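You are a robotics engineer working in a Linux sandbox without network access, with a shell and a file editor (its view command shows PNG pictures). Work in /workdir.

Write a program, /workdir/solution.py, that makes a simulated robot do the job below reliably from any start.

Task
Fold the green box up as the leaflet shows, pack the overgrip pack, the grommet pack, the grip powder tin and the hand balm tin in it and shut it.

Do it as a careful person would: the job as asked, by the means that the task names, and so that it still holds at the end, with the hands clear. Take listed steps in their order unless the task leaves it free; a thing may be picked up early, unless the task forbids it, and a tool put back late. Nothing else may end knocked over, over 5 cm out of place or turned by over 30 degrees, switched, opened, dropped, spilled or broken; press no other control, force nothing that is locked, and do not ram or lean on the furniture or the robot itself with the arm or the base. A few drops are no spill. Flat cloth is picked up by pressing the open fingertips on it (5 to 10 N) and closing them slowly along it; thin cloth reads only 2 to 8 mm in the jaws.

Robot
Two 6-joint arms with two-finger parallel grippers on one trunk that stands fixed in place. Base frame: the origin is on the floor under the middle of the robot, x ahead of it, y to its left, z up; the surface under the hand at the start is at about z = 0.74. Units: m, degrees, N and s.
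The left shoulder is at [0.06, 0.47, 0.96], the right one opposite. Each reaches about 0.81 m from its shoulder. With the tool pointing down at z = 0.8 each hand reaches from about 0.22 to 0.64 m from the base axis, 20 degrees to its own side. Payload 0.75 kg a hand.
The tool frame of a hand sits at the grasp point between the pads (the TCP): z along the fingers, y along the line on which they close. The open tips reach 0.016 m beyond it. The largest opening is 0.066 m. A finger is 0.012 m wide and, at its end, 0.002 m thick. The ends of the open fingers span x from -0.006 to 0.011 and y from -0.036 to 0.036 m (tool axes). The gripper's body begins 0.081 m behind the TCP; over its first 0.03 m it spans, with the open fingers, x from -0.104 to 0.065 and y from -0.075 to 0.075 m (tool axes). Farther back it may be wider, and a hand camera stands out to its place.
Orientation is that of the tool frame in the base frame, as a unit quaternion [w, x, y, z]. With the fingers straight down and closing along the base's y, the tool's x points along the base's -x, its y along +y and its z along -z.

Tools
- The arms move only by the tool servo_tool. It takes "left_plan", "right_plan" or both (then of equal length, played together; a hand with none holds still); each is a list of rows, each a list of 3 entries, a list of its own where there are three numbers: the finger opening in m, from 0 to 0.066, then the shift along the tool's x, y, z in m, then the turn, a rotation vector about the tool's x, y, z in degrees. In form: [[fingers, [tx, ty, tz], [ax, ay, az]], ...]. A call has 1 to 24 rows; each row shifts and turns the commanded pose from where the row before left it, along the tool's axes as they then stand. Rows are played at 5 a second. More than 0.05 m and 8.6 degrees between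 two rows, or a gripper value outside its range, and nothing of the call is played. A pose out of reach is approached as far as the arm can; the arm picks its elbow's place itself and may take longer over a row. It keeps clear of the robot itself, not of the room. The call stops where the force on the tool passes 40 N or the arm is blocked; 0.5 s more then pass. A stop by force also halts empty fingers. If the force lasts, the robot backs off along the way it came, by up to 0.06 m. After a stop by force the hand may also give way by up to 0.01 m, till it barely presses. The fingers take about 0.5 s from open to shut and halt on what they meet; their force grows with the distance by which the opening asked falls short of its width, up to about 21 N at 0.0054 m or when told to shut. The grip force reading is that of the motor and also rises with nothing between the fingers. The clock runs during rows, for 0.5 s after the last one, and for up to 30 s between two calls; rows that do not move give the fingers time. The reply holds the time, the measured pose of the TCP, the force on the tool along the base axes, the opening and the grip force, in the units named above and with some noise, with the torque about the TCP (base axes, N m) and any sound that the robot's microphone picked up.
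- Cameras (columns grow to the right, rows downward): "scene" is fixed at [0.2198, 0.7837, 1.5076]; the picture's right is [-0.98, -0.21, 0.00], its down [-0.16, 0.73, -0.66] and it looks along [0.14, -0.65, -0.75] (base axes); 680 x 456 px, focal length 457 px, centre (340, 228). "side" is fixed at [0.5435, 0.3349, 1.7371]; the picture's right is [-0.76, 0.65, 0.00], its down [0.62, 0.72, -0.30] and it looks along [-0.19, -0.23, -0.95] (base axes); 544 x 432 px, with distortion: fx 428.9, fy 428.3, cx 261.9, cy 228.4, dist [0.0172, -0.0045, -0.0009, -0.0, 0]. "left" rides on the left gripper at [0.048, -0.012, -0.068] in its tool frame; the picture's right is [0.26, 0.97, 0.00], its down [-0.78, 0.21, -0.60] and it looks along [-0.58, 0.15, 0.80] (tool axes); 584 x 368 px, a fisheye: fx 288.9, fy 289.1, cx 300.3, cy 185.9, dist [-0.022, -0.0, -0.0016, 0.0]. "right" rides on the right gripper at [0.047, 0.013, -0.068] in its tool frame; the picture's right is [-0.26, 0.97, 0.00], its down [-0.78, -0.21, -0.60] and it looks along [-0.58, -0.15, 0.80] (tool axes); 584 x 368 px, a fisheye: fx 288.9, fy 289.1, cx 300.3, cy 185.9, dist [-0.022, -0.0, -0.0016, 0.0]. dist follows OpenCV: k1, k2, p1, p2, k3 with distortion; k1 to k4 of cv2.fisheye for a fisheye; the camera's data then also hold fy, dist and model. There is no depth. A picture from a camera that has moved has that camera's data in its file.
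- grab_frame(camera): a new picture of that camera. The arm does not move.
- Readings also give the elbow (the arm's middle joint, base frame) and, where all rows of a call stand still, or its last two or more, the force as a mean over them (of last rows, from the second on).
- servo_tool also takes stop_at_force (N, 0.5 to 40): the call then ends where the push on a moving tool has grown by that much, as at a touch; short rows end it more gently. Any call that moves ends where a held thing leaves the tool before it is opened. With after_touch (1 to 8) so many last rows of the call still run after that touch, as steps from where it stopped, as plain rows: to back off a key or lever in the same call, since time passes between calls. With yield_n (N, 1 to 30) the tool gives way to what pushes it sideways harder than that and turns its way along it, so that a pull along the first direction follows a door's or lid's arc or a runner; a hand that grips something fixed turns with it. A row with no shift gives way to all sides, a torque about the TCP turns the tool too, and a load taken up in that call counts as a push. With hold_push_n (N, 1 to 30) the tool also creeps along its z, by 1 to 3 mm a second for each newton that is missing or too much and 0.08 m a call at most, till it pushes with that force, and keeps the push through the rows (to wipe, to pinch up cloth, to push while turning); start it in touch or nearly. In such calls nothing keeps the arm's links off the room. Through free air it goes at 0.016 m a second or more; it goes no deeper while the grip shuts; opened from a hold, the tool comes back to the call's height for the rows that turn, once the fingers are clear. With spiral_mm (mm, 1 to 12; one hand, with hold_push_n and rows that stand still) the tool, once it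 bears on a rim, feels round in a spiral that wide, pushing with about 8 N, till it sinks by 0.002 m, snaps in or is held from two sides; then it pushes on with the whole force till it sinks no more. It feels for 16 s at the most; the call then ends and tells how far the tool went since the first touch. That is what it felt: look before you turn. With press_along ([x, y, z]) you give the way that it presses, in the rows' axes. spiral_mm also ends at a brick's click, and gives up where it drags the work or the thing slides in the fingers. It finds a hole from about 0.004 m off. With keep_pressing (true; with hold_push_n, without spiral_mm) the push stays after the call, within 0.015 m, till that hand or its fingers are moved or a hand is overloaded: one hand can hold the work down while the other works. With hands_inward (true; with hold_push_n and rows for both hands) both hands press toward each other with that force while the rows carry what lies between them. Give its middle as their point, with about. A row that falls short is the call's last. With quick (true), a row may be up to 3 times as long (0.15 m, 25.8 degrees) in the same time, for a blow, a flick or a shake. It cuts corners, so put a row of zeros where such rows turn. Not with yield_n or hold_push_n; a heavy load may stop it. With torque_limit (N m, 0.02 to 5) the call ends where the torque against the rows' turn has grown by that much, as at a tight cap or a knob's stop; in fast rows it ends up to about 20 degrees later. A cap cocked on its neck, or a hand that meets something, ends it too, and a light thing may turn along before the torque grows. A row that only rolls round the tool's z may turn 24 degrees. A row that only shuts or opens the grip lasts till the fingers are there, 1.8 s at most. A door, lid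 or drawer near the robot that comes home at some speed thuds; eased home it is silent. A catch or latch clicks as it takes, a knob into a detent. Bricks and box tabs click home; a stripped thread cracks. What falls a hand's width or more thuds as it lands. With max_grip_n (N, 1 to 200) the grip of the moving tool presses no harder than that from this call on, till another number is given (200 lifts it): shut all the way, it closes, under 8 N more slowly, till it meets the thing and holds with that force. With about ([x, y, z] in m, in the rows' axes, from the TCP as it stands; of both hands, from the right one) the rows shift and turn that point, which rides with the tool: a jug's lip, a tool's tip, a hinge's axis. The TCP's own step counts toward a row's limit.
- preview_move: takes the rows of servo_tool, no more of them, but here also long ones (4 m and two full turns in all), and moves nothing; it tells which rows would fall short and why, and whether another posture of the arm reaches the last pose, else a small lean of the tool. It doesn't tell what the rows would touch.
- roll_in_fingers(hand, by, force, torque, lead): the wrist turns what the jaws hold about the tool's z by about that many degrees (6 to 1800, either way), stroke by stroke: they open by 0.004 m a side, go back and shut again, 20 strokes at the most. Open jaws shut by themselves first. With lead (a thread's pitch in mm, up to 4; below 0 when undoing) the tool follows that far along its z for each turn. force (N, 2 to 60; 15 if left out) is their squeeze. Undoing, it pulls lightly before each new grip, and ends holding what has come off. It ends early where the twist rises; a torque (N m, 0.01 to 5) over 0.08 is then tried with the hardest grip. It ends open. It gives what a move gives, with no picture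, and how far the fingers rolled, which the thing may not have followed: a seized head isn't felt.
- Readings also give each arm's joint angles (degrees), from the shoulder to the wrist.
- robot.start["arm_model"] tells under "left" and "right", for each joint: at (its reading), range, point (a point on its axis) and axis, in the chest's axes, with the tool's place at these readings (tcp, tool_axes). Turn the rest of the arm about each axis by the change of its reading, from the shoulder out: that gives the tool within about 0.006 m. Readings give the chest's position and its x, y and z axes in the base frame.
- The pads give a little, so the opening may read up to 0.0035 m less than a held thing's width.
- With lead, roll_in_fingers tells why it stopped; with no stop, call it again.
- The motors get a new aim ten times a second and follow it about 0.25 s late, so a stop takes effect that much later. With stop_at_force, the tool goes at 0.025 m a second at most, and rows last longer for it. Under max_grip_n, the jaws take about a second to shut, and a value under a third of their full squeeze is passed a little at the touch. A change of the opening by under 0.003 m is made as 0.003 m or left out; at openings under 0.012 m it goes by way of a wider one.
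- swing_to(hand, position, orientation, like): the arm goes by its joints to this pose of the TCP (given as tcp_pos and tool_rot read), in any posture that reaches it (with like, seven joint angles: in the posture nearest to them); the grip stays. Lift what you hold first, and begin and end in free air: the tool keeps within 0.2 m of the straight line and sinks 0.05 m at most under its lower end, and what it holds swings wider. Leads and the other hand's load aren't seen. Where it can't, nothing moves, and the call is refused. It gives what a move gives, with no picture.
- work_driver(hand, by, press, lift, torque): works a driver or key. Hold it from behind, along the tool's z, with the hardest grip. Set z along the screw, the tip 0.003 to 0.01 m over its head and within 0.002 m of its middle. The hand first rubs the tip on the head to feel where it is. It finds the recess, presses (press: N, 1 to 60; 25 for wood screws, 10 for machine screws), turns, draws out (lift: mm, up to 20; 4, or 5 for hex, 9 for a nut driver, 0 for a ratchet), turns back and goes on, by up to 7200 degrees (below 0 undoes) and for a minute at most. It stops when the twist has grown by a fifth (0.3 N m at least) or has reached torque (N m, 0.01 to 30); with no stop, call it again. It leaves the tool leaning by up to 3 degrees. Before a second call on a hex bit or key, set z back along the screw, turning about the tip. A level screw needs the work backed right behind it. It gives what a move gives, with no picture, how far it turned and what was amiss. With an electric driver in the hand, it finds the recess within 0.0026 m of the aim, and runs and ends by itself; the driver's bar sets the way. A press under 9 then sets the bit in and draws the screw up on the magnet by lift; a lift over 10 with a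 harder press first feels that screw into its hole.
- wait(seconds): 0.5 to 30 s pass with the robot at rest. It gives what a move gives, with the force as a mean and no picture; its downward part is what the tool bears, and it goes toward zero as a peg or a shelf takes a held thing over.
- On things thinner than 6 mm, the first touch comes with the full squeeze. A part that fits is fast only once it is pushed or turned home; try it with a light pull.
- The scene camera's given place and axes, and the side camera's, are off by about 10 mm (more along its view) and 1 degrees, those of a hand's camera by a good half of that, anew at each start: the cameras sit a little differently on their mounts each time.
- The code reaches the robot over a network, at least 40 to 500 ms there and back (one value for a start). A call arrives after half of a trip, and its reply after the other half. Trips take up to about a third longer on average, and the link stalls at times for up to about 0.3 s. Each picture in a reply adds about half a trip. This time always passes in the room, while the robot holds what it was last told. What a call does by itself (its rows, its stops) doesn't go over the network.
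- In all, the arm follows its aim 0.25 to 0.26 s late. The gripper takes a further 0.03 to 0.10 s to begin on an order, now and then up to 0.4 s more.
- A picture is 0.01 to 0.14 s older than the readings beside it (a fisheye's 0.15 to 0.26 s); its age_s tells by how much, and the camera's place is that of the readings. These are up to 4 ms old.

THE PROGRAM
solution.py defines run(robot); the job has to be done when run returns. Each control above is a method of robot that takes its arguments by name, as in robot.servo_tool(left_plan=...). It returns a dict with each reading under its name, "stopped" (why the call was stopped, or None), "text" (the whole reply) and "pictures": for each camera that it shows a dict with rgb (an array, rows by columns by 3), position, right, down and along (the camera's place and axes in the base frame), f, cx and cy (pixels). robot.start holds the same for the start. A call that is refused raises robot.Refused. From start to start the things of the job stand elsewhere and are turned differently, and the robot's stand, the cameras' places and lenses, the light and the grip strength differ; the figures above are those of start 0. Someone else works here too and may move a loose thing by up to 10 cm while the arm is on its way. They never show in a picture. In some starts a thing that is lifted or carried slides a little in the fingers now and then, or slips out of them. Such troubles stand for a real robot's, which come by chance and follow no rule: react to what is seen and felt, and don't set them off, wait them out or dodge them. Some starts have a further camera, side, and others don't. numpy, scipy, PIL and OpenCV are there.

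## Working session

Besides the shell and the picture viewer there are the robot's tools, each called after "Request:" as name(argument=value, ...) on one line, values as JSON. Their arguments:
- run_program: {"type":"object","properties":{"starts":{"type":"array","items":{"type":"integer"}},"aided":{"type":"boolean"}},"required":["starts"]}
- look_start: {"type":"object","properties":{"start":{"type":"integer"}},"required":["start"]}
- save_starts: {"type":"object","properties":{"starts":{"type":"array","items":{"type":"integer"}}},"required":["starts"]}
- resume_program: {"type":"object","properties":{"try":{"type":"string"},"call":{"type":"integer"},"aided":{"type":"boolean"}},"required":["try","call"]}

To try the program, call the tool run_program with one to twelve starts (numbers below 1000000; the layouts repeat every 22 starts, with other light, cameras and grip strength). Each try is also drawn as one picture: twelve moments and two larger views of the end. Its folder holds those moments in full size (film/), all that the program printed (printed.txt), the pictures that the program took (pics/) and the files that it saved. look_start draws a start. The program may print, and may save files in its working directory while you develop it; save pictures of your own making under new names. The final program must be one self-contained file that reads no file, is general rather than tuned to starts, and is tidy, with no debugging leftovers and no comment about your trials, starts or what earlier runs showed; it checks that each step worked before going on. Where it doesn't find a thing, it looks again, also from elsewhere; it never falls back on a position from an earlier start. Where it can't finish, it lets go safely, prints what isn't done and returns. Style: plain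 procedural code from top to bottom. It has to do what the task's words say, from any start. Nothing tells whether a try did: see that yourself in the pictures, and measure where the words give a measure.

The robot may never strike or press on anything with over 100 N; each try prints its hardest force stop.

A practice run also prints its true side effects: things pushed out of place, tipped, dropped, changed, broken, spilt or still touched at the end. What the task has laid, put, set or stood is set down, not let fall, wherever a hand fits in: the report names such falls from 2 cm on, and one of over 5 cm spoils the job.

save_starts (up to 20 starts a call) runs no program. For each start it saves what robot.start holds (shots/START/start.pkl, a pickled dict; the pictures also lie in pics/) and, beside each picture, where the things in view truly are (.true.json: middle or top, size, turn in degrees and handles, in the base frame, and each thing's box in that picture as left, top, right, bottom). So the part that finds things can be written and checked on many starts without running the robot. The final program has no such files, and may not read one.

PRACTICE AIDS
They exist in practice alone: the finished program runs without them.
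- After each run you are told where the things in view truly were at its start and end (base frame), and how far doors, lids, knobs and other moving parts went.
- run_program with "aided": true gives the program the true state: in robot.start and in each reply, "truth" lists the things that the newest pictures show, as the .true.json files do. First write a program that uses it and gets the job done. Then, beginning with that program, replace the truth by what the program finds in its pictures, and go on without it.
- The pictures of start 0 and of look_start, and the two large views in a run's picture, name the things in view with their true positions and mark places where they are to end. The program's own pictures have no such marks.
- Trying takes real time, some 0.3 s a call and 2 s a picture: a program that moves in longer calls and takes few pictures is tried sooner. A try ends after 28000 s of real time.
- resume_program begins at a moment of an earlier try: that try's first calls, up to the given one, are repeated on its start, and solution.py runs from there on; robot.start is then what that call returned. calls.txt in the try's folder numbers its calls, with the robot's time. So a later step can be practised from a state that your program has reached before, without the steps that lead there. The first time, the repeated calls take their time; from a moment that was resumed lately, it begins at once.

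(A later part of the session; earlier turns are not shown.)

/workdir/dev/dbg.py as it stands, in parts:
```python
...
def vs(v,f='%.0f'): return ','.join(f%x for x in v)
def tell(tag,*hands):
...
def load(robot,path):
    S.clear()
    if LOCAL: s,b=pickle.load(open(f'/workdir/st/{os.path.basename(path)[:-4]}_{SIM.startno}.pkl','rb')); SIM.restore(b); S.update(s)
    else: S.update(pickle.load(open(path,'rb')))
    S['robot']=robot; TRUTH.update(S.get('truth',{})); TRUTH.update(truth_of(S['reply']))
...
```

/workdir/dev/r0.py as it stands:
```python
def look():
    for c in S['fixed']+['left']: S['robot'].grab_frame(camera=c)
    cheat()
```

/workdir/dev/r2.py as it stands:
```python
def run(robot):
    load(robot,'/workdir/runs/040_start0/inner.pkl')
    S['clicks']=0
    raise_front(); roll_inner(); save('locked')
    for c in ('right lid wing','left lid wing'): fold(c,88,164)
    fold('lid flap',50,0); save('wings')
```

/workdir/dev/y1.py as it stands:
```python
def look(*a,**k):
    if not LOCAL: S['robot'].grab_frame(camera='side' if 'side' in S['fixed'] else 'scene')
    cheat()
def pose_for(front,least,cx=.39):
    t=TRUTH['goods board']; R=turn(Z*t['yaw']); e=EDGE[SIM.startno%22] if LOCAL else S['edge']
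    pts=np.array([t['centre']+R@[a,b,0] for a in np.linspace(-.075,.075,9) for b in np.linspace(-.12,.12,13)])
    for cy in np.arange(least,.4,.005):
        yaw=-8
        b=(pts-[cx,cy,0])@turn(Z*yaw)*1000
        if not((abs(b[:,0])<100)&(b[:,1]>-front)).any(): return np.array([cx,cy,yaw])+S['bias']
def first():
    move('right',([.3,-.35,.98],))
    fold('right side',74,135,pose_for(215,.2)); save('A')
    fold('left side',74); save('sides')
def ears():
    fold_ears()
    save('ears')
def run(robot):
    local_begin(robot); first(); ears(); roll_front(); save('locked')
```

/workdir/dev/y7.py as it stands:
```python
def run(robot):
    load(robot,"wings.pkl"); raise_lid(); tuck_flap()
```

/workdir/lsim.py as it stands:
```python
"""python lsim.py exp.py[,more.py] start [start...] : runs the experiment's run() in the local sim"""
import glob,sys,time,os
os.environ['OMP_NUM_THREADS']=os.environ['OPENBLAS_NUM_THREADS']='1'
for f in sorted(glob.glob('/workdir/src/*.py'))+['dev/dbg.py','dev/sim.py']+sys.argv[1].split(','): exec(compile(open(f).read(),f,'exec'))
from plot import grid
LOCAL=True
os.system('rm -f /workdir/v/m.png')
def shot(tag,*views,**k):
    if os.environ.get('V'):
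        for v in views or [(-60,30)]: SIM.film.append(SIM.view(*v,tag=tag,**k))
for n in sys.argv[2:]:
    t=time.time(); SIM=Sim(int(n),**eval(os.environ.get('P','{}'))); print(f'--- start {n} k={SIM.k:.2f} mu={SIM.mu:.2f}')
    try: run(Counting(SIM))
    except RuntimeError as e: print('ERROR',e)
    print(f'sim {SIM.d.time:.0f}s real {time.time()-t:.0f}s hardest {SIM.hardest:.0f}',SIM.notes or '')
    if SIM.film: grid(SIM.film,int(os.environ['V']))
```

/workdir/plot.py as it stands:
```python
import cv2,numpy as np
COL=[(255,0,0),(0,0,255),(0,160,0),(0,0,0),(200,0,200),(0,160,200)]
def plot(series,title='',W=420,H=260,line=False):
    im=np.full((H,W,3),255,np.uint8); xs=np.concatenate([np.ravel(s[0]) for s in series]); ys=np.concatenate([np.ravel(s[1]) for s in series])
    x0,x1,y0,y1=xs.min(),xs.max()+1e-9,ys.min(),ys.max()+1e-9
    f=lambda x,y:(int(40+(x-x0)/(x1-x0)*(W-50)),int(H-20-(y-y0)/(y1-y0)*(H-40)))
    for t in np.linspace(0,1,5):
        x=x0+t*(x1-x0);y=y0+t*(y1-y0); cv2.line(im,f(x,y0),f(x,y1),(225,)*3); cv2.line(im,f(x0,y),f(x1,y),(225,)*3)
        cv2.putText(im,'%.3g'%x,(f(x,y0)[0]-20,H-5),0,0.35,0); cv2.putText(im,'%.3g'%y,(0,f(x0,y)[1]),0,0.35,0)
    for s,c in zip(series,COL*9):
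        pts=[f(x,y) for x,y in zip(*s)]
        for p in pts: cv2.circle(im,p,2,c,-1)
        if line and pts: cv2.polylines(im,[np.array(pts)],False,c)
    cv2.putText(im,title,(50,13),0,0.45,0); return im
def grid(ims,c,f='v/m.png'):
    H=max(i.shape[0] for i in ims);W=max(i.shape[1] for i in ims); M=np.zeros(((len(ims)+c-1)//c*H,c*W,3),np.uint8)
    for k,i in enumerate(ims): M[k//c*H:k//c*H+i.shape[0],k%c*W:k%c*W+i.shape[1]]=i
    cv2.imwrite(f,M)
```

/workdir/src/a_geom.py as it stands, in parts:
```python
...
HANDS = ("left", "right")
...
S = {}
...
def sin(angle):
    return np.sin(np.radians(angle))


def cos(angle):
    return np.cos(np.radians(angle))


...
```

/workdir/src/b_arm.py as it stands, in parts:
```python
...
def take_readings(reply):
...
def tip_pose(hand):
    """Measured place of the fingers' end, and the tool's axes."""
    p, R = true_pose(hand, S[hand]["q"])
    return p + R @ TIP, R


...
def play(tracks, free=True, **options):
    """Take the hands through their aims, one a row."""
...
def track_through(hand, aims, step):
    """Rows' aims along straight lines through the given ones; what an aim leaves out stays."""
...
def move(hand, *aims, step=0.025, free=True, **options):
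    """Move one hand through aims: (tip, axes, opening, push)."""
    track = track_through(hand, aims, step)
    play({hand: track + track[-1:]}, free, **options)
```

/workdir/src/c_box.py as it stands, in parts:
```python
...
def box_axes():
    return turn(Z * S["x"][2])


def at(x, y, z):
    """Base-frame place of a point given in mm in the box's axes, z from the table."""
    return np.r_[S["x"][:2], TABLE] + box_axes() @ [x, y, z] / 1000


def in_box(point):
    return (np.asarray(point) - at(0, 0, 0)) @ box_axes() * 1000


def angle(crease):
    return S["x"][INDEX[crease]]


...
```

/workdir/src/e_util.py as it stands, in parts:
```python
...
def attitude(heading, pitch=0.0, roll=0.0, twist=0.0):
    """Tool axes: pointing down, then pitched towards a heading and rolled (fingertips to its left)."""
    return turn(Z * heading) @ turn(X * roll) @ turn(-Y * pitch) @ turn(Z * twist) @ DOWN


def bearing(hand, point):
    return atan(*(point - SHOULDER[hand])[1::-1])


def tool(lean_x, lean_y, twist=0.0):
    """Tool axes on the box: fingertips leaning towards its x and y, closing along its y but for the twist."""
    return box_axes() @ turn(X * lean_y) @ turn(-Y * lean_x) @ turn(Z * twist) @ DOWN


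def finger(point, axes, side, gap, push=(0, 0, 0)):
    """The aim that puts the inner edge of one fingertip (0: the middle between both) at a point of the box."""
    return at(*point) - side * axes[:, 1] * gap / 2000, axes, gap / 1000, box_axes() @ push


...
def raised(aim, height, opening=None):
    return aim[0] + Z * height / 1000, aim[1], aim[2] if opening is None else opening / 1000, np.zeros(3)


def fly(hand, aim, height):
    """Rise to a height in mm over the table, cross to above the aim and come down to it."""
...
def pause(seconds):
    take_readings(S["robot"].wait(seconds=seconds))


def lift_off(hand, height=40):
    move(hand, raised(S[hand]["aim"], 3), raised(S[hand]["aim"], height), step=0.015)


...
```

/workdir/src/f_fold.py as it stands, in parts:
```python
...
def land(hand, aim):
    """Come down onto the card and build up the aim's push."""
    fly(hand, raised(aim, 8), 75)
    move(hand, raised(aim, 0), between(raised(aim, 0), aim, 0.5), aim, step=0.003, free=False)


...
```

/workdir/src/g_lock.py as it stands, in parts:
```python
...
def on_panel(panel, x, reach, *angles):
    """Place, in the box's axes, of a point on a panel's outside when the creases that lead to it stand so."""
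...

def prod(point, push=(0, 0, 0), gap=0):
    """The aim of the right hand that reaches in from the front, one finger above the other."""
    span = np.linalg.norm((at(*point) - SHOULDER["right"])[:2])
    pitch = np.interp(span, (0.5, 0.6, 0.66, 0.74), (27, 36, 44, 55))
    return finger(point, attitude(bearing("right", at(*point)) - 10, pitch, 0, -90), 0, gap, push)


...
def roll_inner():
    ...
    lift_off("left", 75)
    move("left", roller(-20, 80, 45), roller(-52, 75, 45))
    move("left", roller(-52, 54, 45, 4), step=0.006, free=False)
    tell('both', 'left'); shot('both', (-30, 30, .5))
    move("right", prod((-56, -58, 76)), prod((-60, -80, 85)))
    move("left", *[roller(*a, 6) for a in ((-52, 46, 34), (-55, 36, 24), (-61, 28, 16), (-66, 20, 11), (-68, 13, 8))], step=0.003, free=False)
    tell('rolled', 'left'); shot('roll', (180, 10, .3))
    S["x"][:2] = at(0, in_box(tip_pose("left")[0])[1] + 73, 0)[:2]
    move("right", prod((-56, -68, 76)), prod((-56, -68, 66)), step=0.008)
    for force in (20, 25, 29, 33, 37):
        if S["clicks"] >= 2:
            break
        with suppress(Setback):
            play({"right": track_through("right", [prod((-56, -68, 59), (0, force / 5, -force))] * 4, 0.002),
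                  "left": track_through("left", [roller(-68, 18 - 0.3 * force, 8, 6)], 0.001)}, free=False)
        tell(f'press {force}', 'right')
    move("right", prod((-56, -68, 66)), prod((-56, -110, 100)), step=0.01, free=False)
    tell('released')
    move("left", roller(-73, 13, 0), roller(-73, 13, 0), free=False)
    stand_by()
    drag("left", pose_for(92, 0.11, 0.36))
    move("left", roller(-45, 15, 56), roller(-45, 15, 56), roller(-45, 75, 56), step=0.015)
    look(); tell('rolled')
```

View /workdir/runs/044_start0/film.png

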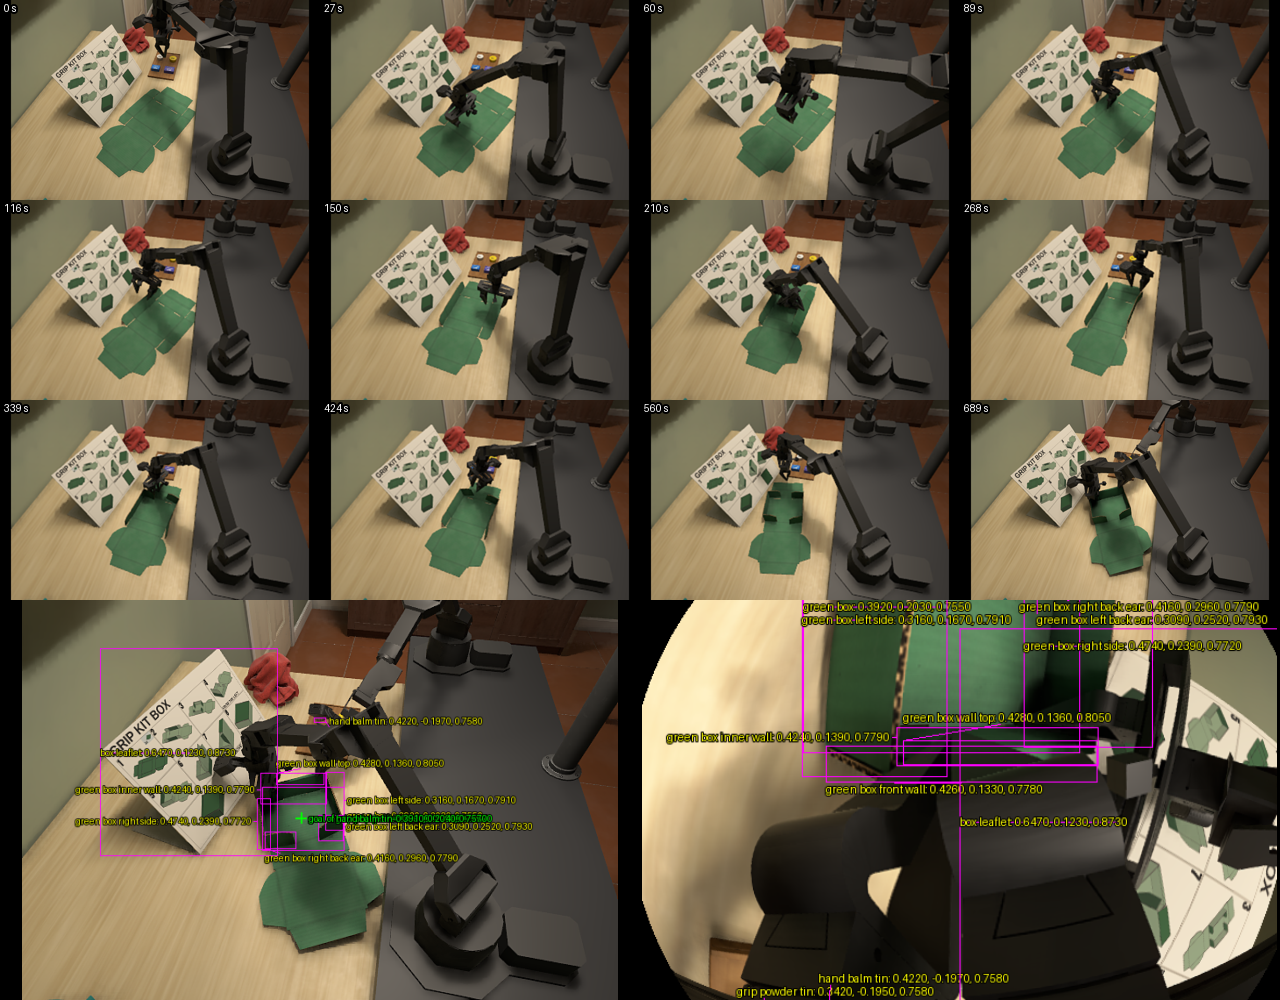

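```bash
cd /workdir && cat off.py | head -30; cat > t21.py <<'EOF'
import glob,pickle,sys
for f in sorted(glob.glob('/workdir/src/*.py'))+['dev/dbg.py']: exec(open(f).read())
L=pickle.load(open('runs/044_start0/log.pkl','rb'))
S.update(pickle.load(open('runs/040_start0/inner.pkl','rb')))
for r in L[-7:]:
    S['x']=r['x']; take_readings(r)
    print(r['call'],*[f"{h[0]} tip {vs(in_box(tip_pose(h)[0]))} g{r[h+'_opening']*1000:.1f} F {vs(r[h+'_contact_force']@box_axes())}" for h in HANDS])
print(L[-1]['text'][:700])
EOF
python t21.py
```

```text
import glob,json,types,time
for f in sorted(glob.glob('/workdir/src/*.py'))+['/workdir/dev/dbg.py']: exec(compile(open(f).read(),f,'exec'))
from plot import *
def readpic(f):
    p=json.load(open(f[:-4]+'.json')); p['rgb']=cv2.imread(f)[...,::-1].copy(); h=p['name']=f[:-4].split('_')[-1]
    if h in HANDS:
        cp,cR=given_pose(p); mp,mR=S[h]['mount']; R=cR@mR.T; S[h]['q']=inverse(h,cp-R@mp,R)
    return tagged(p,h)
347 l tip 51,-75,55 g44.6 F 2,-2,8 r tip -59,-81,80 g0.0 F 11,17,-9
348 l tip 56,-78,28 g11.2 F -11,12,21 r tip -59,-83,80 g0.0 F 9,14,-8
349 l tip 54,-73,19 g9.4 F -6,6,11 r tip -55,-69,67 g0.0 F -8,-15,6
350 l tip 53,-73,14 g9.1 F -7,10,9 r tip -62,-65,60 g0.0 F 7,10,16
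351 l tip 52,-74,11 g9.1 F -3,4,8 r tip -62,-66,59 g0.0 F 9,11,20
352 l tip 52,-74,10 g9.1 F -7,9,9 r tip -62,-66,59 g0.0 F 6,8,25
353 l tip 44,-85,11 g12.0 F -2,1,1 r tip -61,-108,75 g0.0 F -5,-5,2
t: 688.6
left_tcp_pos: [0.4723, 0.1526, 0.7624]
left_tool_rot: [-0.017, -0.061, 0.998, -0.007]
left_contact_force: [-2.5, 0.9, 0.8]
left_torque: [-0.11, -0.09, 0.15]
left_opening: 0.012
left_finger_force: 14.6
left_joint angles: [36.8, 48.7, 0.0, 71.5, 2.2, 60.8, 42.7]
left_elbow: [0.2719, 0.3112, 1.113]
right_tcp_pos: [0.3848, 0.0868, 0.8177]
right_tool_rot: [0.105, 0.369, 0.865, 0.323]
right_contact_force: [-3.8, -6.2, 2.3]
right_torque: [-0.37, 0.19, -0.21]
right_opening: 0.0
right_finger_force: 16.0
right_joint angles: [62.4, 47.0, 0.0, 73.0, -22.4, 22.7, 126.3]
right_elbow: [0.1811, -0.2402, 1.1211]
right joints allow a turn about the tool's z of: [50.0, -300.0]
chest position: [-0.0001
```

View /workdir/runs/044_start0/film/11_689s.png

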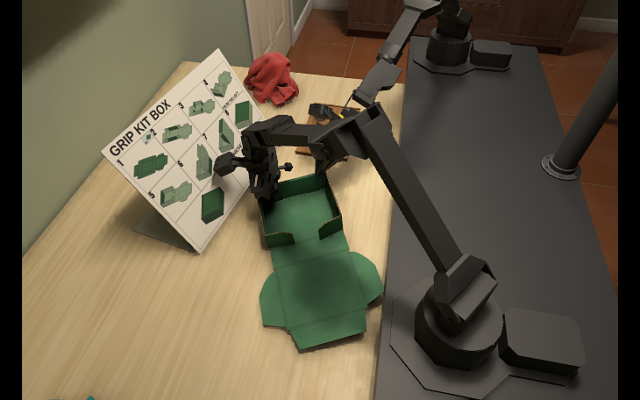

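```bash
cd /workdir && python - <<'EOF'
p='src/g_lock.py'; s=open(p).read()
s=s.replace('move("right", prod((-56, -68, 76)), prod((-56, -68, 66)), step=0.008)','move("right", prod((-50, -61, 76)), prod((-50, -61, 64)), step=0.008)')
s=s.replace('[prod((-56, -68, 59), (0, force / 5, -force))]','[prod((-50, -61, 56), (0, force / 5, -force))]')
s=s.replace('for force in (20, 25, 29, 33, 37):','for force in (20, 24, 27, 30, 33, 36):')
s=s.replace('''    move("right", prod((-56, -68, 66)), prod((-56, -110, 100)), step=0.01, free=False)
    tell('released')''','''    move("right", prod((-50, -58, 62)), prod((-50, -55, 80)), step=0.004, free=False)
    tell('released', 'right')
    move("right", prod((-56, -110, 100)))''')
open(p,'w').write(s)
EOF
./mk dev/y1.py dev/x1.py dev/r0.py dev/r2.py
```

```text
(no output)
```

Request:
resume_program(try="040_start0", call=336, aided=true)

```text
start 0: the program ran to its end; ended at 998 s after 182 calls; force stops 0; side effects: none; picture: runs/045_start0/film.png
truly, at the start (base frame, m): green box middle [0.35, 0.233, 0.741], turned -27.0 degrees; overgrip pack middle [0.346, -0.09, 0.758], turned -2.0 degrees; green box inside top [0.35, 0.234, 0.743], turned -27.0 degrees; grommet pack middle [0.426, -0.092, 0.758], turned -2.0 degrees; grip powder tin middle [0.342, -0.195, 0.758], turned -2.0 degrees; hand balm tin middle [0.422, -0.197, 0.758], turned -2.0 degrees; goods board middle [0.383, -0.146, 0.746], turned -2.0 degrees; green box front wall middle [0.303, 0.141, 0.741], turned to -0.0 degrees (shut 90.0, open 0.0); green box wall top middle [0.289, 0.114, 0.741], turned to -0.0 degrees (shut 90.0, open 0.0); green box right front ear middle [0.404, 0.09, 0.741], turned to -0.0 degrees (shut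 90.0, open 0.0); green box inner wall middle [0.276, 0.088, 0.741], turned to -0.0 degrees (shut 90.0, open 0.0); green box right side middle [0.451, 0.182, 0.741], turned to -0.0 degrees (shut 90.0, open 0.0); green box left front ear middle [0.202, 0.193, 0.741], turned to -0.0 degrees (shut 90.0, open 0.0); green box left side middle [0.249, 0.284, 0.741], turned to -0.0 degrees (shut 90.0, open 0.0); box leaflet middle [0.64, 0.123, 0.873], turned -102.0 degrees; green box back wall middle [0.396, 0.325, 0.741], turned to -0.0 degrees (shut 90.0, open 0.0)
truly, at the end (base frame, m): green box middle [0.384, 0.109, 0.742], turned -8.0 degrees; overgrip pack middle [0.346, -0.09, 0.758], turned -2.0 degrees; green box inside top [0.384, 0.111, 0.743], turned -8.0 degrees; grommet pack middle [0.426, -0.092, 0.758], turned -2.0 degrees; grip powder tin middle [0.342, -0.195, 0.758], turned -2.0 degrees; hand balm tin middle [0.422, -0.197, 0.758], turned -2.0 degrees; green box lid flap middle [0.421, 0.39, 0.761], turned to 61.7 degrees (shut 90.0, open 0.0); green box lid middle [0.41, 0.309, 0.741], turned to 0.0 degrees (shut 90.0, open 0.0); green box left lid wing middle [0.331, 0.323, 0.762], turned to 94.7 degrees (shut 90.0, open 0.0); green box right lid wing middle [0.493, 0.301, 0.762], turned to 86.1 degrees (shut 90.0, open 0.0); goods board middle [0.383, -0.146, 0.746], turned -2.0 degrees; green box back wall middle [0.397, 0.212, 0.742], turned to -0.0 degrees (shut 90.0, open 0.0); green box left back ear middle [0.336, 0.197, 0.769], turned to 74.6 degrees (shut 90.0, open 0.0); green box right back ear middle [0.451, 0.177, 0.769], turned to 84.1 degrees (shut 90.0, open 0.0); green box wall top middle [0.374, 0.037, 0.795], turned to 78.8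 degrees (shut 90.0, open 0.0); green box front wall middle [0.374, 0.033, 0.768], turned to 89.6 degrees (shut 90.0, open 0.0)
truly, parts that move: green box front wall turns from 90 (shut) to 0 (open) degrees: -0 at the start, -0 to 90.6 on the way, 89.6 at the end; green box wall top turns from 90 (shut) to 0 (open) degrees: -0 at the start, -0 to 80.3 on the way, 78.8 at the end; green box right front ear turns from 90 (shut) to 0 (open) degrees: -0 at the start, -0 to 91.7 on the way, 89.6 at the end; green box inner wall turns from 90 (shut) to 0 (open) degrees: -0 at the start, -0 to 121 on the way, 100.2 at the end; green box right side turns from 90 (shut) to 0 (open) degrees: -0 at the start, -0 to 88.7 on the way, 88.7 at the end; green box left front ear turns from 90 (shut) to 0 (open) degrees: -0 at the start, -0 to 93.1 on the way, 89.6 at the end; green box left side turns from 90 (shut) to 0 (open) degrees: -0 at the start, -0 to 88.8 on the way, 88.7 at the end; green box back wall turns from 90 (shut) to 0 (open) degrees: -0 at the start, -0.1 to -0 on the way, -0 at the end
[668] roof: F=91 T=17 I=66 LS=88 RS=84 LFE=93 LBE=75 RFE=92 RBE=84 x=411 y=240 yaw=9 |r miss 3,-3,0 g0/15 F -6,-14,11  
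[674] both: I=93 LFE=91 |l miss -2,-0,2 g44/0 F 3,-3,10  
[679] rolled: T=41 I=119 RS=86 LFE=90 RFE=90 x=417 y=235 |l miss 3,-4,20 g17/15 F -9,9,24  
[683] press 20: T=70 I=110 RS=88 |r miss -1,-0,2 g0/15 F 3,-2,17  
[685] press 24: T=80 I=100 x=415 |r miss -1,-1,1 g0/15 F 8,7,21  ['click, click']
[687] released:  |r miss -0,0,-1 g0/15 F 2,4,-8  
[702] rolled: T=79 x=362 y=111 yaw=-8  
saved locked call 360
[715] rocked: RW=19 x=360 |l miss -1,1,-2 g46/0 F 4,1,17  
[720] rest:   
[732] rocked: RW=24 x=357 |l miss -3,0,-1 g42/0 F 7,-2,18  
[738] rest:   
[750] rocked: RW=74 x=354 |l miss -0,2,-1 g42/0 F 3,2,22  
[756] rest: RW=40  
[770] upright: RW=113 |l miss -1,0,1 g13/2 F 5,-2,15  
[774] pinched: RW=89 x=357 yaw=-6 |l miss -1,-0,-0 g2/21 F 14,-6,-8  
[777] tilted: RW=131 x=351 y=113 |l miss -2,1,-2 g2/21 F 2,-0,7  
[785] bent: RW=157 |l miss -1,1,1 g8/10 F 3,-0,12  
[790] rest: RW=92 x=355  
[802] rocked:  |l miss -0,1,-1 g46/0 F -14,4,18  
[807] rest:   
[820] rocked:  |l miss 0,-0,-1 g46/0 F -13,4,19  
[825] rest:   
[837] rocked: LW=11 x=353 |l miss 1,-1,-1 g46/0 F -12,3,21  
[842] rest:   
[854] rocked: LW=27 x=355 y=111 yaw=-8 |l miss -1,-0,-1 g44/0 F -11,2,21  
[860] rest:   
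[874] upright: LW=54 x=370 y=106 |l miss -1,-1,6 g37/21 F -18,4,32  
[877] STOP: LW=28 y=108 stopped in row 3 (left hand): the held thing left the tool; the commanded pose is now the measured one 
[879] pinched: LW=24 x=392 |l miss 4,-1,-3 g0/16 F -2,-2,-10  
[882] tilted:  |l miss 3,-0,-4 g0/16 F -12,3,6  
[890] bent: LW=15 |l miss 3,-1,-4 g0/16 F -6,1,13  
[895] rest: LW=20  
[905] rocked: LW=70 |l miss 1,0,-1 g43/0 F -12,4,20  
[911] rest: LW=37  
[925] upright: LW=104 x=389 |l miss -2,1,0 g12/0 F -13,5,20  
[929] pinched: LW=88 y=110 |l miss 2,-0,2 g2/21 F -4,0,-5  
[932] tilted: LW=136 x=387 |l miss 1,-0,-0 g2/21 F -13,2,7  
[940] bent: LW=162 RW=86 |l miss 2,-0,-0 g7/9 F -11,2,14  
[945] rest: LW=95 x=384  
[958] rocked: Fl=16 |l miss -2,0,-1 g47/0 F -12,6,22  
[964] rest:   
[975] rocked: Fl=67 |l miss -1,2,-1 g45/0 F -12,8,22  
[981] rest: Fl=35  
[995] upright: Fl=112 |l miss -0,1,0 g12/1 F -9,5,18  
[998] rest: Fl=62  
saved wings call 518
```

```bash
cd /workdir
cat > src/i_shut.py <<'EOF'
# ---------------------------------------------------------------- the lid

def from_behind(point, push=(0, 0, 0), gap=0, lean=42):
    """The aim of the left hand that reaches in from behind the box, its fingers side by side."""
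    return finger(point, tool(0, -lean, -90), 0, gap, push)


def raise_lid():
    """Hold the box by its front wall, and bring back wall and lid up by pushing on the flap."""
    def on_flap(wall, lid, reach):
        flap = angle("lid flap") + 8
        facing = min(170, wall + lid + flap - 20)
        return from_behind(on_panel("lid flap", 35, reach, wall, lid, flap) + (0, 3, 0), (0, -2 * sin(facing), 2 * cos(facing)))

    land("right", prod((-40, -68, 56), (0, 4, -20)))
    tell('hold', 'right')
    fly("left", from_behind((35, 320, 16)), 90)
    for a in [(0, 0, 14), (10, 8, 15), (25, 10, 16), (40, 10, 17), (55, 10, 18), (70, 10, 19), (85, 10, 20), (90, 20, 21), (90, 33, 22)]:
        move("left", on_flap(*a), step=0.012, free=False)
        tell('up', 'left')
    move("right", prod((-40, -66, 66)), prod((-45, -130, 75)), step=0.008, free=False)
    move("left", on_flap(90, 44, 22), step=0.006, free=False)
    tell('over', 'left'); shot('lid', (180, 10, .4), at_=(0, 0, .08))


def tuck_flap():
    """Back the box with the left hand, and guide the flap in behind the front wall with the right one."""
    def guide(lid, flap, force, reach=22):
        facing = 110 + lid + flap
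        return prod(on_panel("lid flap", -35, reach, 90, lid, flap), (0, -force * sin(facing - 40), force * cos(facing - 40)), 38, 10)

    move("right", prod((-35, -130, 175), gap=38, aside=10), raised(guide(44, 70, 0), 15))
    move("right", guide(48, 72, 2), step=0.006, free=False)
    tell('taken', 'right'); shot('lid', (180, 10, .4), at_=(0, 0, .08))
    move("left", raised(S["left"]["aim"], 20), from_behind((0, 60, 150), gap=60), from_behind((-35, 110, 45), gap=60))
    move("left", from_behind((-35, 82, 42), gap=60), step=0.005, free=False)
    tell('backed', 'left'); shot('lid', (180, 10, .4), at_=(0, 0, .08))
    for lid, flap, force in ((52, 84, 3), (57, 98, 5), (63, 106, 6), (70, 106, 6), (75, 106, 6), (78, 104, 6)):
        play({"right": track_through("right", [guide(lid, flap, force)] * 2, 0.004),
              "left": track_through("left", [from_behind((-35, 82, 42), (0, 1 - force, 0), 60)], 0.001)}, free=False)
        tell(f'{lid, flap}', 'right', 'left')
        if lid in (57, 70, 78): shot('flap', (180, 10, .4), at_=(0, 0, .08))
    move("right", prod((-35, -80, 64), gap=38, aside=10), prod((-35, -90, 110), aside=10), prod((-20, -45, 108), aside=10), step=0.01, free=False)
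    tell('let go', 'left'); shot('flap', (180, 10, .4), at_=(0, 0, .08))
    move("right", prod((-20, -55, 57), (0, 0, -10), aside=10), step=0.005, free=False)
    pause(3)
    tell('pressed', 'right'); shot('flap', (180, 10, .4), at_=(0, 0, .08))
    move("left", from_behind((-35, 110, 50), gap=60), from_behind((-35, 120, 120), gap=60), step=0.015)
    lift_off("right", 80)
    look(); tell('shut')


EOF
python - <<'EOF'
p='src/g_lock.py'; s=open(p).read()
s=s.replace('def prod(point, push=(0, 0, 0), gap=0):','def prod(point, push=(0, 0, 0), gap=0, aside=-10):')
s=s.replace('attitude(bearing("right", at(*point)) - 10, pitch, 0, -90), 0, gap, push)','attitude(bearing("right", at(*point)) + aside, pitch, 0, -90), -1, gap, push)')
open(p,'w').write(s)
EOF
V=4 python lsim.py dev/y1.py,dev/y7.py 0 | ./flt 200
```

```text
--- start 0 k=0.17 mu=0.41
[359] hold: F=90 T=91 I=89 Fl=58 LS=90 RS=90 LFE=90 LBE=87 RFE=90 RBE=88 LW=95 RW=93 x=366 y=112 yaw=-2 |r miss -3,0,-2 g-2/14 | 
[365] up: B=-1 Lid=-1 y=90 tilt=41 |l miss 1,-1,1 g-2/16 | 
[367] up: |l miss -2,-2,1 g-2/16 |I/R-1:1 
[369] up: |l miss -1,-3,1 g-2/16 |I/R-1:1 
[371] up: |l miss -1,-2,1 g-2/16 |I/R-1:1 
[373] up: y=85 tilt=44 |l miss -1,-2,0 g-2/16 | 
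[375] up: y=75 tilt=53 |l miss -1,-2,-1 g-2/16 | 
[377] up: B=6 Lid=6 Fl=68 x=368 y=67 yaw=-7 |l miss 0,-1,-0 g-2/16 |left d405/Fl:1 LS/right fisheye:1 !!{'left d405/lid flap': (1.8), 'left side/right fisheye': (1.0)} 
[379] up: B=22 Lid=11 Fl=58 x=370 y=52 yaw=-15 tilt=50 |l miss 2,1,2 g-2/16 |board/F:1 left d405/Fl:4 L-1/Lid:2 floor/R1:5 !!{'left palm/lid': (0.5), 'left d405/lid flap': (6.6), 'left side/right fish
[380] up: B=42 Lid=3 tilt=52 |l miss 3,2,-1 g-2/16 |board/F:4 L-1/Lid:4 floor/R1:12 !!{'board/front wall': (3.9), 'left d405/lid flap': (4.0), 'left d405/lid': (0.2)} 
[386] over: B=16 Lid=1 x=376 y=43 yaw=-32 tilt=77 |l miss -2,-0,-2 g-2/16 | !!{'left side/right fisheye': (2.9), 'board/front wall': (0.4), 'left d405/lid': (0.2)} 
[390] taken: LBE=117 RW=84 x=389 y=56 yaw=-45 tilt=82 |r miss -1,0,-2 g38/0 |board/F:1 LBE/R-1:1 !!{'board/front wall': (1.9), 'left d405/lid': (5.6), 'left lid wing/right fisheye': (1.1), 'right d405
[396] backed: |l miss -0,-2,0 g60/0 |board/F:1 LBE/R-1:1 !!{'board/front wall': (0.8), 'right d405/right lid wing': (0.3)} 
[398] (52, 84): LBE=130 x=387 tilt=84 |r miss -1,2,-2 g38/0 |l miss -0,-2,1 g60/0 |LBE/R-1:1 !!{'board/front wall': (1.2), 'right d405/right lid wing': (0.5)} 
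[399] (57, 98): yaw=-46 |r miss -1,2,-3 g38/0 |l miss -1,-4,1 g60/0 |LBE/R1:1 !!{'board/front wall': (0.2), 'right d405/right lid wing': (0.1)} 
[401] (63, 106): LBE=142 x=386 yaw=-44 tilt=86 |r miss -1,3,-0 g38/0 |l miss -0,-5,2 g60/0 |LBE/R1:1 !!{'right d405/right lid wing': 0} 
[403] (70, 106): LBE=110 x=357 y=96 yaw=-18 tilt=90 |r miss -3,4,-0 g38/0 |l miss -0,-6,2 g60/0 | 
[405] (75, 106): LBE=97 x=351 yaw=-19 |r miss -3,5,0 g38/0 |l miss 1,-6,3 g60/0 | 
[406] (78, 104): LBE=92 x=349 |r miss -3,5,1 g38/0 |l miss 1,-7,3 g60/0 | 
[410] let go: |l miss 1,-7,3 g60/0 | 
[416] pressed: RBE=91 |r miss -4,-6,-15 g-2/16 | 
[421] shut: 
sim 421s real 7s hardest 43 
```

```bash
cd /workdir && python - <<'EOF'
p='src/i_shut.py'; s=open(p).read()
a=s.index('    land("right", prod((-40, -68, 56)'); b=s.index("    tell('over', 'left')")
s=s[:a]+'''    hold = finger((-86, -15, 36), tool(0, 32, 90), 0, 0, -6 * Z)
    fly("right", raised(hold, 0, 30), 90)
    move("right", raised(hold, 0), raised(hold, 0), hold, free=False)
    tell('hold', 'right')
    fly("left", from_behind((35, 322, 16)), 90)
    for a in [(0, 0, 14), (10, 8, 15), (25, 10, 16), (40, 10, 17), (55, 10, 18), (70, 10, 19), (84, 10, 20)]:
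        move("left", on_flap(*a), step=0.012, free=False)
        tell('up', 'left')
    move("right", raised(hold, 0), raised(hold, 0, 24), raised(hold, 0, 24), raised(hold, 35, 24), (at(-86, -110, 85),), step=0.015)
    for a in [(90, 20, 21), (90, 33, 22), (90, 44, 22)]:
        move("left", on_flap(*a), step=0.008, free=False)
        tell('up', 'left')
'''+s[b:]
open(p,'w').write(s)
EOF
V=4 python lsim.py dev/y1.py,dev/y7.py 0 | ./flt 200
```

```text
--- start 0 k=0.17 mu=0.41
[357] hold: F=90 T=90 I=90 Fl=58 LS=90 RS=90 LFE=90 LBE=87 RFE=90 RBE=88 LW=95 RW=93 x=365 y=112 yaw=-2 |r miss -1,-1,-1 g3/19 |LS/R1:19 LS/R-1:20 
[363] up: Fl=63 |l miss 1,-0,1 g-2/16 |L1/Fl:1 LS/R1:19 LS/R-1:20 
[365] up: B=10 Lid=8 |l miss -1,-1,1 g-2/16 |L1/Fl:1 L-1/Fl:1 LS/R1:19 LS/R-1:20 
[367] up: B=21 Lid=13 Fl=65 |l miss -1,-1,1 g-2/16 |L1/Fl:1 L-1/Fl:1 LS/R1:20 LS/R-1:20 
[369] up: B=35 Fl=70 |l miss -0,-1,1 g-2/16 |L1/Fl:1 L-1/Fl:1 LS/R1:20 LS/R-1:20 
[371] up: B=48 Fl=73 |l miss -0,-1,0 g-2/16 |L1/Fl:1 L-1/Fl:1 LS/R1:20 LS/R-1:20 
[373] up: B=63 Fl=75 |l miss -0,-1,1 g-2/16 |L1/Fl:1 L-1/Fl:1 LS/R1:19 LS/R-1:20 
[375] up: B=76 Fl=79 LBE=89 |l miss -0,-1,-0 g-2/16 |L1/Fl:1 L-1/Fl:1 LS/R1:19 LS/R-1:20 
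[381] up: B=90 Lid=14 Fl=81 RBE=90 |l miss -0,-2,1 g-2/16 |L1/Fl:2 L-1/Fl:2 
[383] up: Lid=28 Fl=82 |l miss 0,-2,1 g-2/16 |L1/Fl:1 L-1/Fl:1 
[385] up: B=88 Lid=41 |l miss -0,-1,1 g-2/16 |L1/Fl:1 L-1/Fl:1 
[385] over: |l miss -0,-1,1 g-2/16 |L1/Fl:1 L-1/Fl:1 
[392] taken: Lid=43 |r miss -1,-1,-2 g39/0 |Fl/R-1:2 
[398] backed: |l miss -0,-0,-0 g60/0 |B/L-1:3 Fl/R-1:2 
[399] (52, 84): B=85 Lid=48 Fl=85 x=367 y=111 |r miss 1,2,5 g39/0 |l miss 1,1,-0 g60/0 |B/L1:7 B/L-1:2 Fl/R1:10 Fl/R-1:2 
[401] (57, 98): B=79 Lid=57 Fl=84 x=370 y=109 yaw=-1 |r miss 5,3,15 g39/1 |l miss 3,4,-1 g60/0 |B/L1:11 B/L-1:4 Fl/R1:23 Fl/R-1:3 LBE/LW:8 RBE/RW:8 
[403] STOP: Fl=85 y=112 force 
ERROR force
sim 403s real 7s hardest 43 
```

View /workdir/v/m.png

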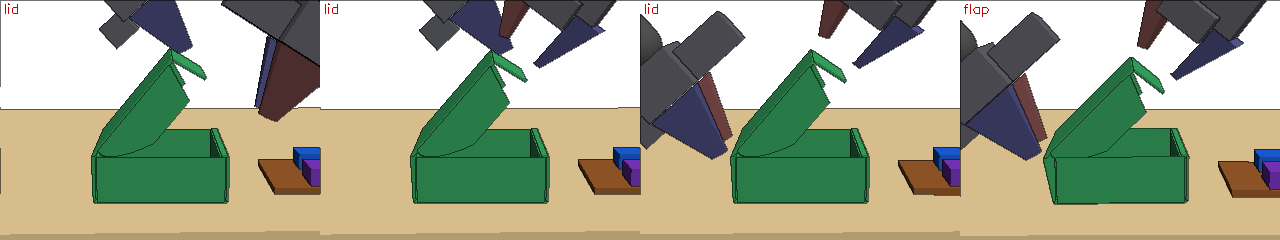

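```bash
cd /workdir && cat > src/i_shut.py <<'EOF'
# ---------------------------------------------------------------- the lid

def raise_lid():
    """Hold the box by a side, and bring back wall and lid up by pushing on the flap, at last on the lid itself."""
    def on_flap(wall, lid, reach, lean=42, gap=0):
        flap = angle("lid flap") + 8
        facing = min(170, wall + lid + flap - 20)
        point = on_panel("lid flap", 35, reach, wall, lid, flap)
        return finger(point, tool(0, -lean), -1, gap, (0, -2 * sin(facing), 2 * cos(facing)))

    def on_lid(lid, reach, lean):
        return finger(on_panel("lid", 35, reach, 90, lid), tool(0, -lean), 1, 64, -Z)

    hold = finger((-86, -15, 36), tool(0, 32, 90), 0, 0, -6 * Z)
    fly("right", raised(hold, 0, 30), 90)
    move("right", raised(hold, 0), raised(hold, 0), hold, free=False)
    tell('hold', 'right')
    fly("left", finger((35, 318, 16), tool(0, -42), 0, 0), 90)
    stages = (0, 0, 14), (10, 8, 15), (25, 10, 16), (40, 10, 17, 42, 30), (55, 10, 18, 42, 60), (70, 10, 19, 40, 60), (84, 10, 20, 36, 60)
    move("left", *[on_flap(*stage) for stage in stages], step=0.012, free=False)
    tell('up', 'left')
    move("right", raised(hold, 0), raised(hold, 0, 24), raised(hold, 0, 24), raised(hold, 35, 24), (at(-86, -110, 85),), step=0.015)
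    for a in (on_flap(90, 20, 21, 32, 60), on_flap(90, 33, 22, 28, 60), on_flap(90, 42, 22, 24, 60), on_lid(46, 104, 24), on_lid(48, 100, 42)):
        move("left", a, step=0.006, free=False)
        tell('up', 'left')
    shot('lid', (180, 10, .4), at_=(0, 0, .08))


def tuck_flap():
    """Back the box with the left hand, and guide the flap in behind the front wall with the right one."""
    def guide(lid, flap, force, reach=20):
        facing = 70 + lid + flap
        return prod(on_panel("lid flap", -35, reach, 90, lid, flap), (0, -force * sin(facing), force * cos(facing)), 55, 10)

    def backing(y, z, force=0):
        return finger((-35, y, z), tool(0, -42, -90), 0, 60, -force * Y)

    move("right", prod((-35, -130, 175), gap=55, aside=10), raised(guide(48, 60, 0), 12))
    move("right", guide(48, 80, 2), guide(50, 88, 3), step=0.004, free=False)
    tell('taken', 'right'); shot('lid', (180, 10, .4), at_=(0, 0, .08))
    move("left", (S["left"]["aim"][0] - 0.05 * S["left"]["aim"][1][:, 2],), backing(90, 130), backing(110, 45))
    move("left", backing(82, 44, 2), step=0.005, free=False)
    tell('backed', 'left'); shot('lid', (180, 10, .4), at_=(0, 0, .08))
    for lid, flap, force in ((55, 98, 6), (62, 106, 7), (70, 106, 7), (75, 106, 7), (79, 104, 7)):
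        play({"right": track_through("right", [guide(lid, flap, force)] * 2, 0.004),
              "left": track_through("left", [backing(82, 44, 1.1 * force)], 0.001)}, free=False)
        tell(f'{lid, flap}', 'right', 'left')
        if lid in (55, 70, 79): shot('flap', (180, 10, .4), at_=(0, 0, .08))
    move("right", prod((-35, -80, 64), gap=55, aside=10), prod((-35, -90, 110), aside=10), prod((-20, -45, 108), aside=10), step=0.01, free=False)
    tell('let go', 'left'); shot('flap', (180, 10, .4), at_=(0, 0, .08))
    move("right", prod((-20, -55, 57), (0, 0, -10), aside=10), step=0.005, free=False)
    pause(3)
    tell('pressed', 'right'); shot('flap', (180, 10, .4), at_=(0, 0, .08))
    move("left", backing(110, 50), backing(120, 120), step=0.015)
    lift_off("right", 80)
    look(); tell('shut')


EOF
V=4 python lsim.py dev/y1.py,dev/y7.py 0 | ./flt 200
```

```text
--- start 0 k=0.17 mu=0.41
[357] hold: F=90 T=90 I=90 Fl=58 LS=90 RS=90 LFE=90 LBE=87 RFE=90 RBE=88 LW=95 RW=93 x=365 y=112 yaw=-2 |r miss -1,-1,-1 g3/19 |LS/R1:19 LS/R-1:20 
[371] up: B=77 Lid=13 Fl=76 LBE=89 |l miss -1,-1,-0 g60/0 |L-1/Fl:2 LS/R1:19 LS/R-1:20 
[378] up: B=90 Fl=79 RBE=90 |l miss -1,-2,-0 g60/0 |L-1/Fl:2 
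[380] up: Lid=27 Fl=77 y=110 |l miss -0,-1,0 g60/1 |L1/Lid:2 L-1/Fl:2 
[382] up: Lid=38 Fl=72 |l miss -1,-2,1 g60/1 |L1/Lid:2 L-1/Fl:2 
[383] up: Lid=42 Fl=65 y=104 |l miss -0,-0,-0 g63/1 |L1/Lid:2 L-1/Fl:1 
[385] up: Lid=38 Fl=60 x=364 y=94 yaw=-4 |l miss 0,0,1 g63/0 |L1/Lid:2 
[392] taken: B=82 Lid=58 Fl=71 y=113 yaw=-6 |r miss -1,-1,-3 g54/0 |Fl/R-1:2 
[399] backed: B=83 Lid=54 Fl=88 x=361 y=105 |l miss 0,1,-1 g60/0 |B/L-1:5 Fl/R-1:4 
[401] (55, 98): Lid=59 Fl=99 y=103 yaw=-4 |r miss -1,-3,-6 g54/1 |l miss -0,-2,0 g60/0 |B/L-1:4 Fl/R-1:6 
[403] (62, 106): Lid=65 Fl=107 |r miss -1,-1,-4 g55/1 |l miss -1,-3,1 g60/0 |B/L-1:5 Fl/R-1:6 LBE/LW:1 RBE/RW:1 
[405] (70, 106): B=85 Fl=111 |r miss -1,0,-3 g55/1 |l miss -1,-5,1 g60/0 |B/L-1:4 Fl/R-1:4 
[407] (75, 106): Fl=104 |r miss -1,4,4 g56/6 |l miss -1,-5,1 g60/0 |B/L-1:3 Lid/R1:9 Fl/R-1:6 
[409] (79, 104): Lid=68 Fl=106 yaw=-2 |r miss -1,6,8 g57/10 |l miss -1,-5,1 g60/0 |B/L-1:3 Lid/R1:15 Fl/R-1:10 LBE/LW:2 RBE/RW:2 
[412] let go: B=80 Lid=57 Fl=119 x=370 y=100 |l miss -1,-5,1 g60/0 |B/L1:5 Fl/R1:5 
[418] pressed: B=53 Lid=37 Fl=66 y=66 yaw=1 |r miss -6,-8,-17 g-2/16 | !!{'left d405/lid flap': (0.6)} 
[423] shut: B=50 Lid=36 !!{'left d405/lid flap': (0.1)} 
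sim 423s real 11s hardest 43 
```

```bash
cd /workdir && python - <<'EOF'
p='src/i_shut.py'; s=open(p).read()
a=s.index('def raise_lid'); b=s.index("    move(\"right\", prod((-20, -55, 57)")
s=s[:a]+'''def from_behind(point, push=(0, 0, 0), gap=0):
    """The aim of the left hand that reaches in from behind the box, its fingers side by side."""
    return finger(point, tool(0, -42, -90), 0, gap, push)


def raise_lid():
    """Hold the box by a side, and bring back wall and lid up by pushing on the flap."""
    def on_flap(wall, lid, bent):
        flap = angle("lid flap") + bent
        facing = min(170, wall + lid + flap - 20)
        return from_behind(on_panel("lid flap", 35, 20, wall, lid, flap) + (0, 2, 1), (0, -2 * sin(facing), 2 * cos(facing)))

    hold = finger((-86, -15, 36), tool(0, 32, 90), 0, 0, -6 * Z)
    fly("right", raised(hold, 0, 30), 90)
    move("right", raised(hold, 0), raised(hold, 0), hold, free=False)
    tell('hold', 'right')
    fly("left", from_behind((35, 322, 18)), 90)
    for stage in (0, 0, 4), (10, 8, 6), (22, 13, 8), (36, 13, 11), (50, 13, 14), (65, 13, 17), (80, 13, 20):
        move("left", on_flap(*stage), step=0.012, free=False)
        tell('up', 'left')
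    move("right", raised(hold, 0), raised(hold, 0, 24), raised(hold, 0, 24), raised(hold, 35, 24), (at(-86, -110, 85),), step=0.015)
    for stage in (90, 16, 22), (90, 28, 22), (89, 40, 22):
        move("left", on_flap(*stage), step=0.008, free=False)
        tell('up', 'left')
    shot('lid', (180, 10, .4), at_=(0, 0, .08))


def tuck_flap():
    """Back the box with the left hand, and guide the flap in behind the front wall with the right one."""
    def guide(lid, flap, force):
        facing = 70 + lid + flap
        return prod(on_panel("lid flap", -35, 24, 90, lid, flap), (0, -force * sin(facing), force * cos(facing)), 55, 10)

    move("right", prod((-35, -130, 185), gap=55, aside=10), raised(guide(39, 82, 0), 18))
    move("right", guide(39, 84, 2), step=0.004, free=False)
    tell('taken', 'right'); shot('lid', (180, 10, .4), at_=(0, 0, .08))
    move("left", raised(S["left"]["aim"], 25), from_behind((0, 70, 160), gap=60), from_behind((-35, 110, 48), gap=60))
    move("left", from_behind((-35, 82, 44), -2 * Y, 60), step=0.005, free=False)
    tell('backed', 'left'); shot('lid', (180, 10, .4), at_=(0, 0, .08))
    for lid, flap, force in ((46, 92, 4), (54, 100, 5), (62, 108, 6), (70, 108, 6), (75, 108, 6), (79, 106, 6)):
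        play({"right": track_through("right", [guide(lid, flap, force)] * 2, 0.004),
              "left": track_through("left", [from_behind((-35, 82, 44), -force * Y, 60)], 0.001)}, free=False)
        tell(f'{lid, flap}', 'right', 'left')
        if lid in (54, 70, 79): shot('flap', (180, 10, .4), at_=(0, 0, .08))
    move("right", prod((-35, -80, 62), gap=55, aside=10), prod((-35, -90, 110), aside=10), prod((-20, -45, 108), aside=10), step=0.01, free=False)
    tell('let go', 'left'); shot('flap', (180, 10, .4), at_=(0, 0, .08))
'''+s[b:].replace('backing(110, 50), backing(120, 120)','from_behind((-35, 110, 50), gap=60), from_behind((-35, 120, 120), gap=60)')
open(p,'w').write(s)
EOF
V=4 python lsim.py dev/y1.py,dev/y7.py 0 | ./flt 200 | tail -17
```

```text
[373] up: B=61 Fl=77 |l miss -0,-1,1 g-2/16 |L1/Fl:2 L-1/Fl:2 LS/R1:19 LS/R-1:20 
[375] up: B=75 Lid=15 Fl=83 LBE=89 |l miss -0,-1,0 g-2/16 |L1/Fl:1 L-1/Fl:1 LS/R1:19 LS/R-1:20 
[381] up: B=87 RBE=90 |l miss 0,-2,2 g-2/16 |L1/Fl:2 L-1/Fl:2 
[383] up: B=90 Lid=24 Fl=87 |l miss 0,-3,2 g-2/16 |L1/Fl:2 L-1/Fl:2 
[385] up: B=87 Lid=38 |l miss 0,-2,2 g-2/16 |L1/Fl:2 L-1/Fl:1 
[392] taken: Lid=39 |r miss -1,-1,-4 g54/0 |L1/Fl:1 L-1/Fl:1 
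[397] backed: Lid=36 Fl=90 y=110 |l miss -0,-1,0 g60/0 |B/L-1:4 Fl/R-1:3 
[399] (46, 92): Lid=42 Fl=96 |r miss -1,0,-2 g54/0 |l miss -0,-2,0 g60/0 |B/L1:2 Fl/R-1:4 
[401] (54, 100): B=88 Lid=50 Fl=103 |r miss -1,0,-3 g54/0 |l miss -1,-2,1 g60/0 |B/L1:1 B/L-1:2 Fl/R-1:5 
[404] (62, 108): Lid=57 Fl=109 |r miss -1,1,-1 g55/1 |l miss -0,-2,1 g60/0 |B/L1:3 B/L-1:1 Fl/R-1:5 
[406] (70, 108): Lid=56 Fl=100 y=109 |r miss -1,4,5 g56/6 |l miss 0,-4,1 g60/0 |B/L1:4 Lid/R1:8 Fl/R-1:6 
[407] (75, 108): Lid=59 Fl=105 x=367 |r miss 0,6,8 g57/9 |l miss 0,-4,1 g60/0 |B/L1:3 B/L-1:2 Lid/R1:13 Fl/R-1:9 
[409] (79, 106): B=90 Lid=61 Fl=107 |r miss 0,8,12 g57/11 |l miss 1,-4,1 g60/0 |B/L1:4 Lid/R1:18 Fl/R-1:11 
[412] let go: B=54 Lid=36 Fl=66 x=376 y=66 yaw=1 |l miss -0,-6,1 g60/0 | !!{'left d405/lid flap': (0.4)} 
[419] pressed: |r miss -4,-8,-16 g-2/16 | !!{'left d405/lid flap': (0.4)} 
[423] shut: B=49 Lid=34 
sim 423s real 9s hardest 43 
```

```bash
cd /workdir && cat >> dev/dbg.py <<'EOF'
def where(word):
    for i in range(SIM.d.ncon):
        c=SIM.d.contact[i]; n=[SIM.m.geom(g).name for g in c.geom]
        if any(word in x for x in n): print('   ',n,vs(in_box(c.pos)),'n',vs(c.frame[:3]@box_axes(),'%.2f'),'d %.1f'%(c.dist*1000))
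EOF
sed -i "s/        if lid in (54, 70, 79): shot/        where('right finger'); print(vs(in_box(tip_pose('right')[0])), tip_pose('right')[1].T@box_axes())\n&/" src/i_shut.py; V=3 python lsim.py dev/y1.py,dev/y7.py 0 | ./flt 200 | grep -A13 "(62, 108)"; sed -i "/where('right finger')/d" src/i_shut.py
```

```text
[404] (62, 108): Lid=57 Fl=109 |r miss -1,1,-1 g55/1 |l miss -0,-2,1 g60/0 |B/L1:3 B/L-1:1 Fl/R-1:5 
 ['right finger-1', 'lid flap'] -40,-54,99 n -0.01,0.97,-0.24 d -0.1
 ['right finger pad-1', 'lid flap'] -40,-54,100 n -0.01,0.97,-0.24 d -0.0
-30,-35,113 [[-1. 0.2 -0. ]
 [ 0.2 0.8 0.6]
 [ 0.1 0.6 -0.8]]
[406] (70, 108): Lid=56 Fl=100 y=109 |r miss -1,4,5 g56/6 |l miss 0,-4,1 g60/0 |B/L1:4 Lid/R1:8 Fl/R-1:6 
 ['right finger pad1', 'lid'] -20,-15,119 n 0.00,-0.58,-0.82 d -0.1
 ['right finger pad-1', 'lid flap'] -42,-64,97 n -0.00,0.82,0.57 d -0.1
-30,-37,100 [[-1. 0.3 -0. ]
 [ 0.2 0.8 0.6]
 [ 0.1 0.6 -0.8]]
[407] (75, 108): Lid=59 Fl=105 x=367 |r miss 0,6,8 g57/9 |l miss 0,-4,1 g60/0 |B/L1:3 B/L-1:2 Lid/R1:13 Fl/R-1:9 
 ['right finger pad1', 'lid'] -19,-14,110 n 0.00,-0.52,-0.85 d -0.1
```

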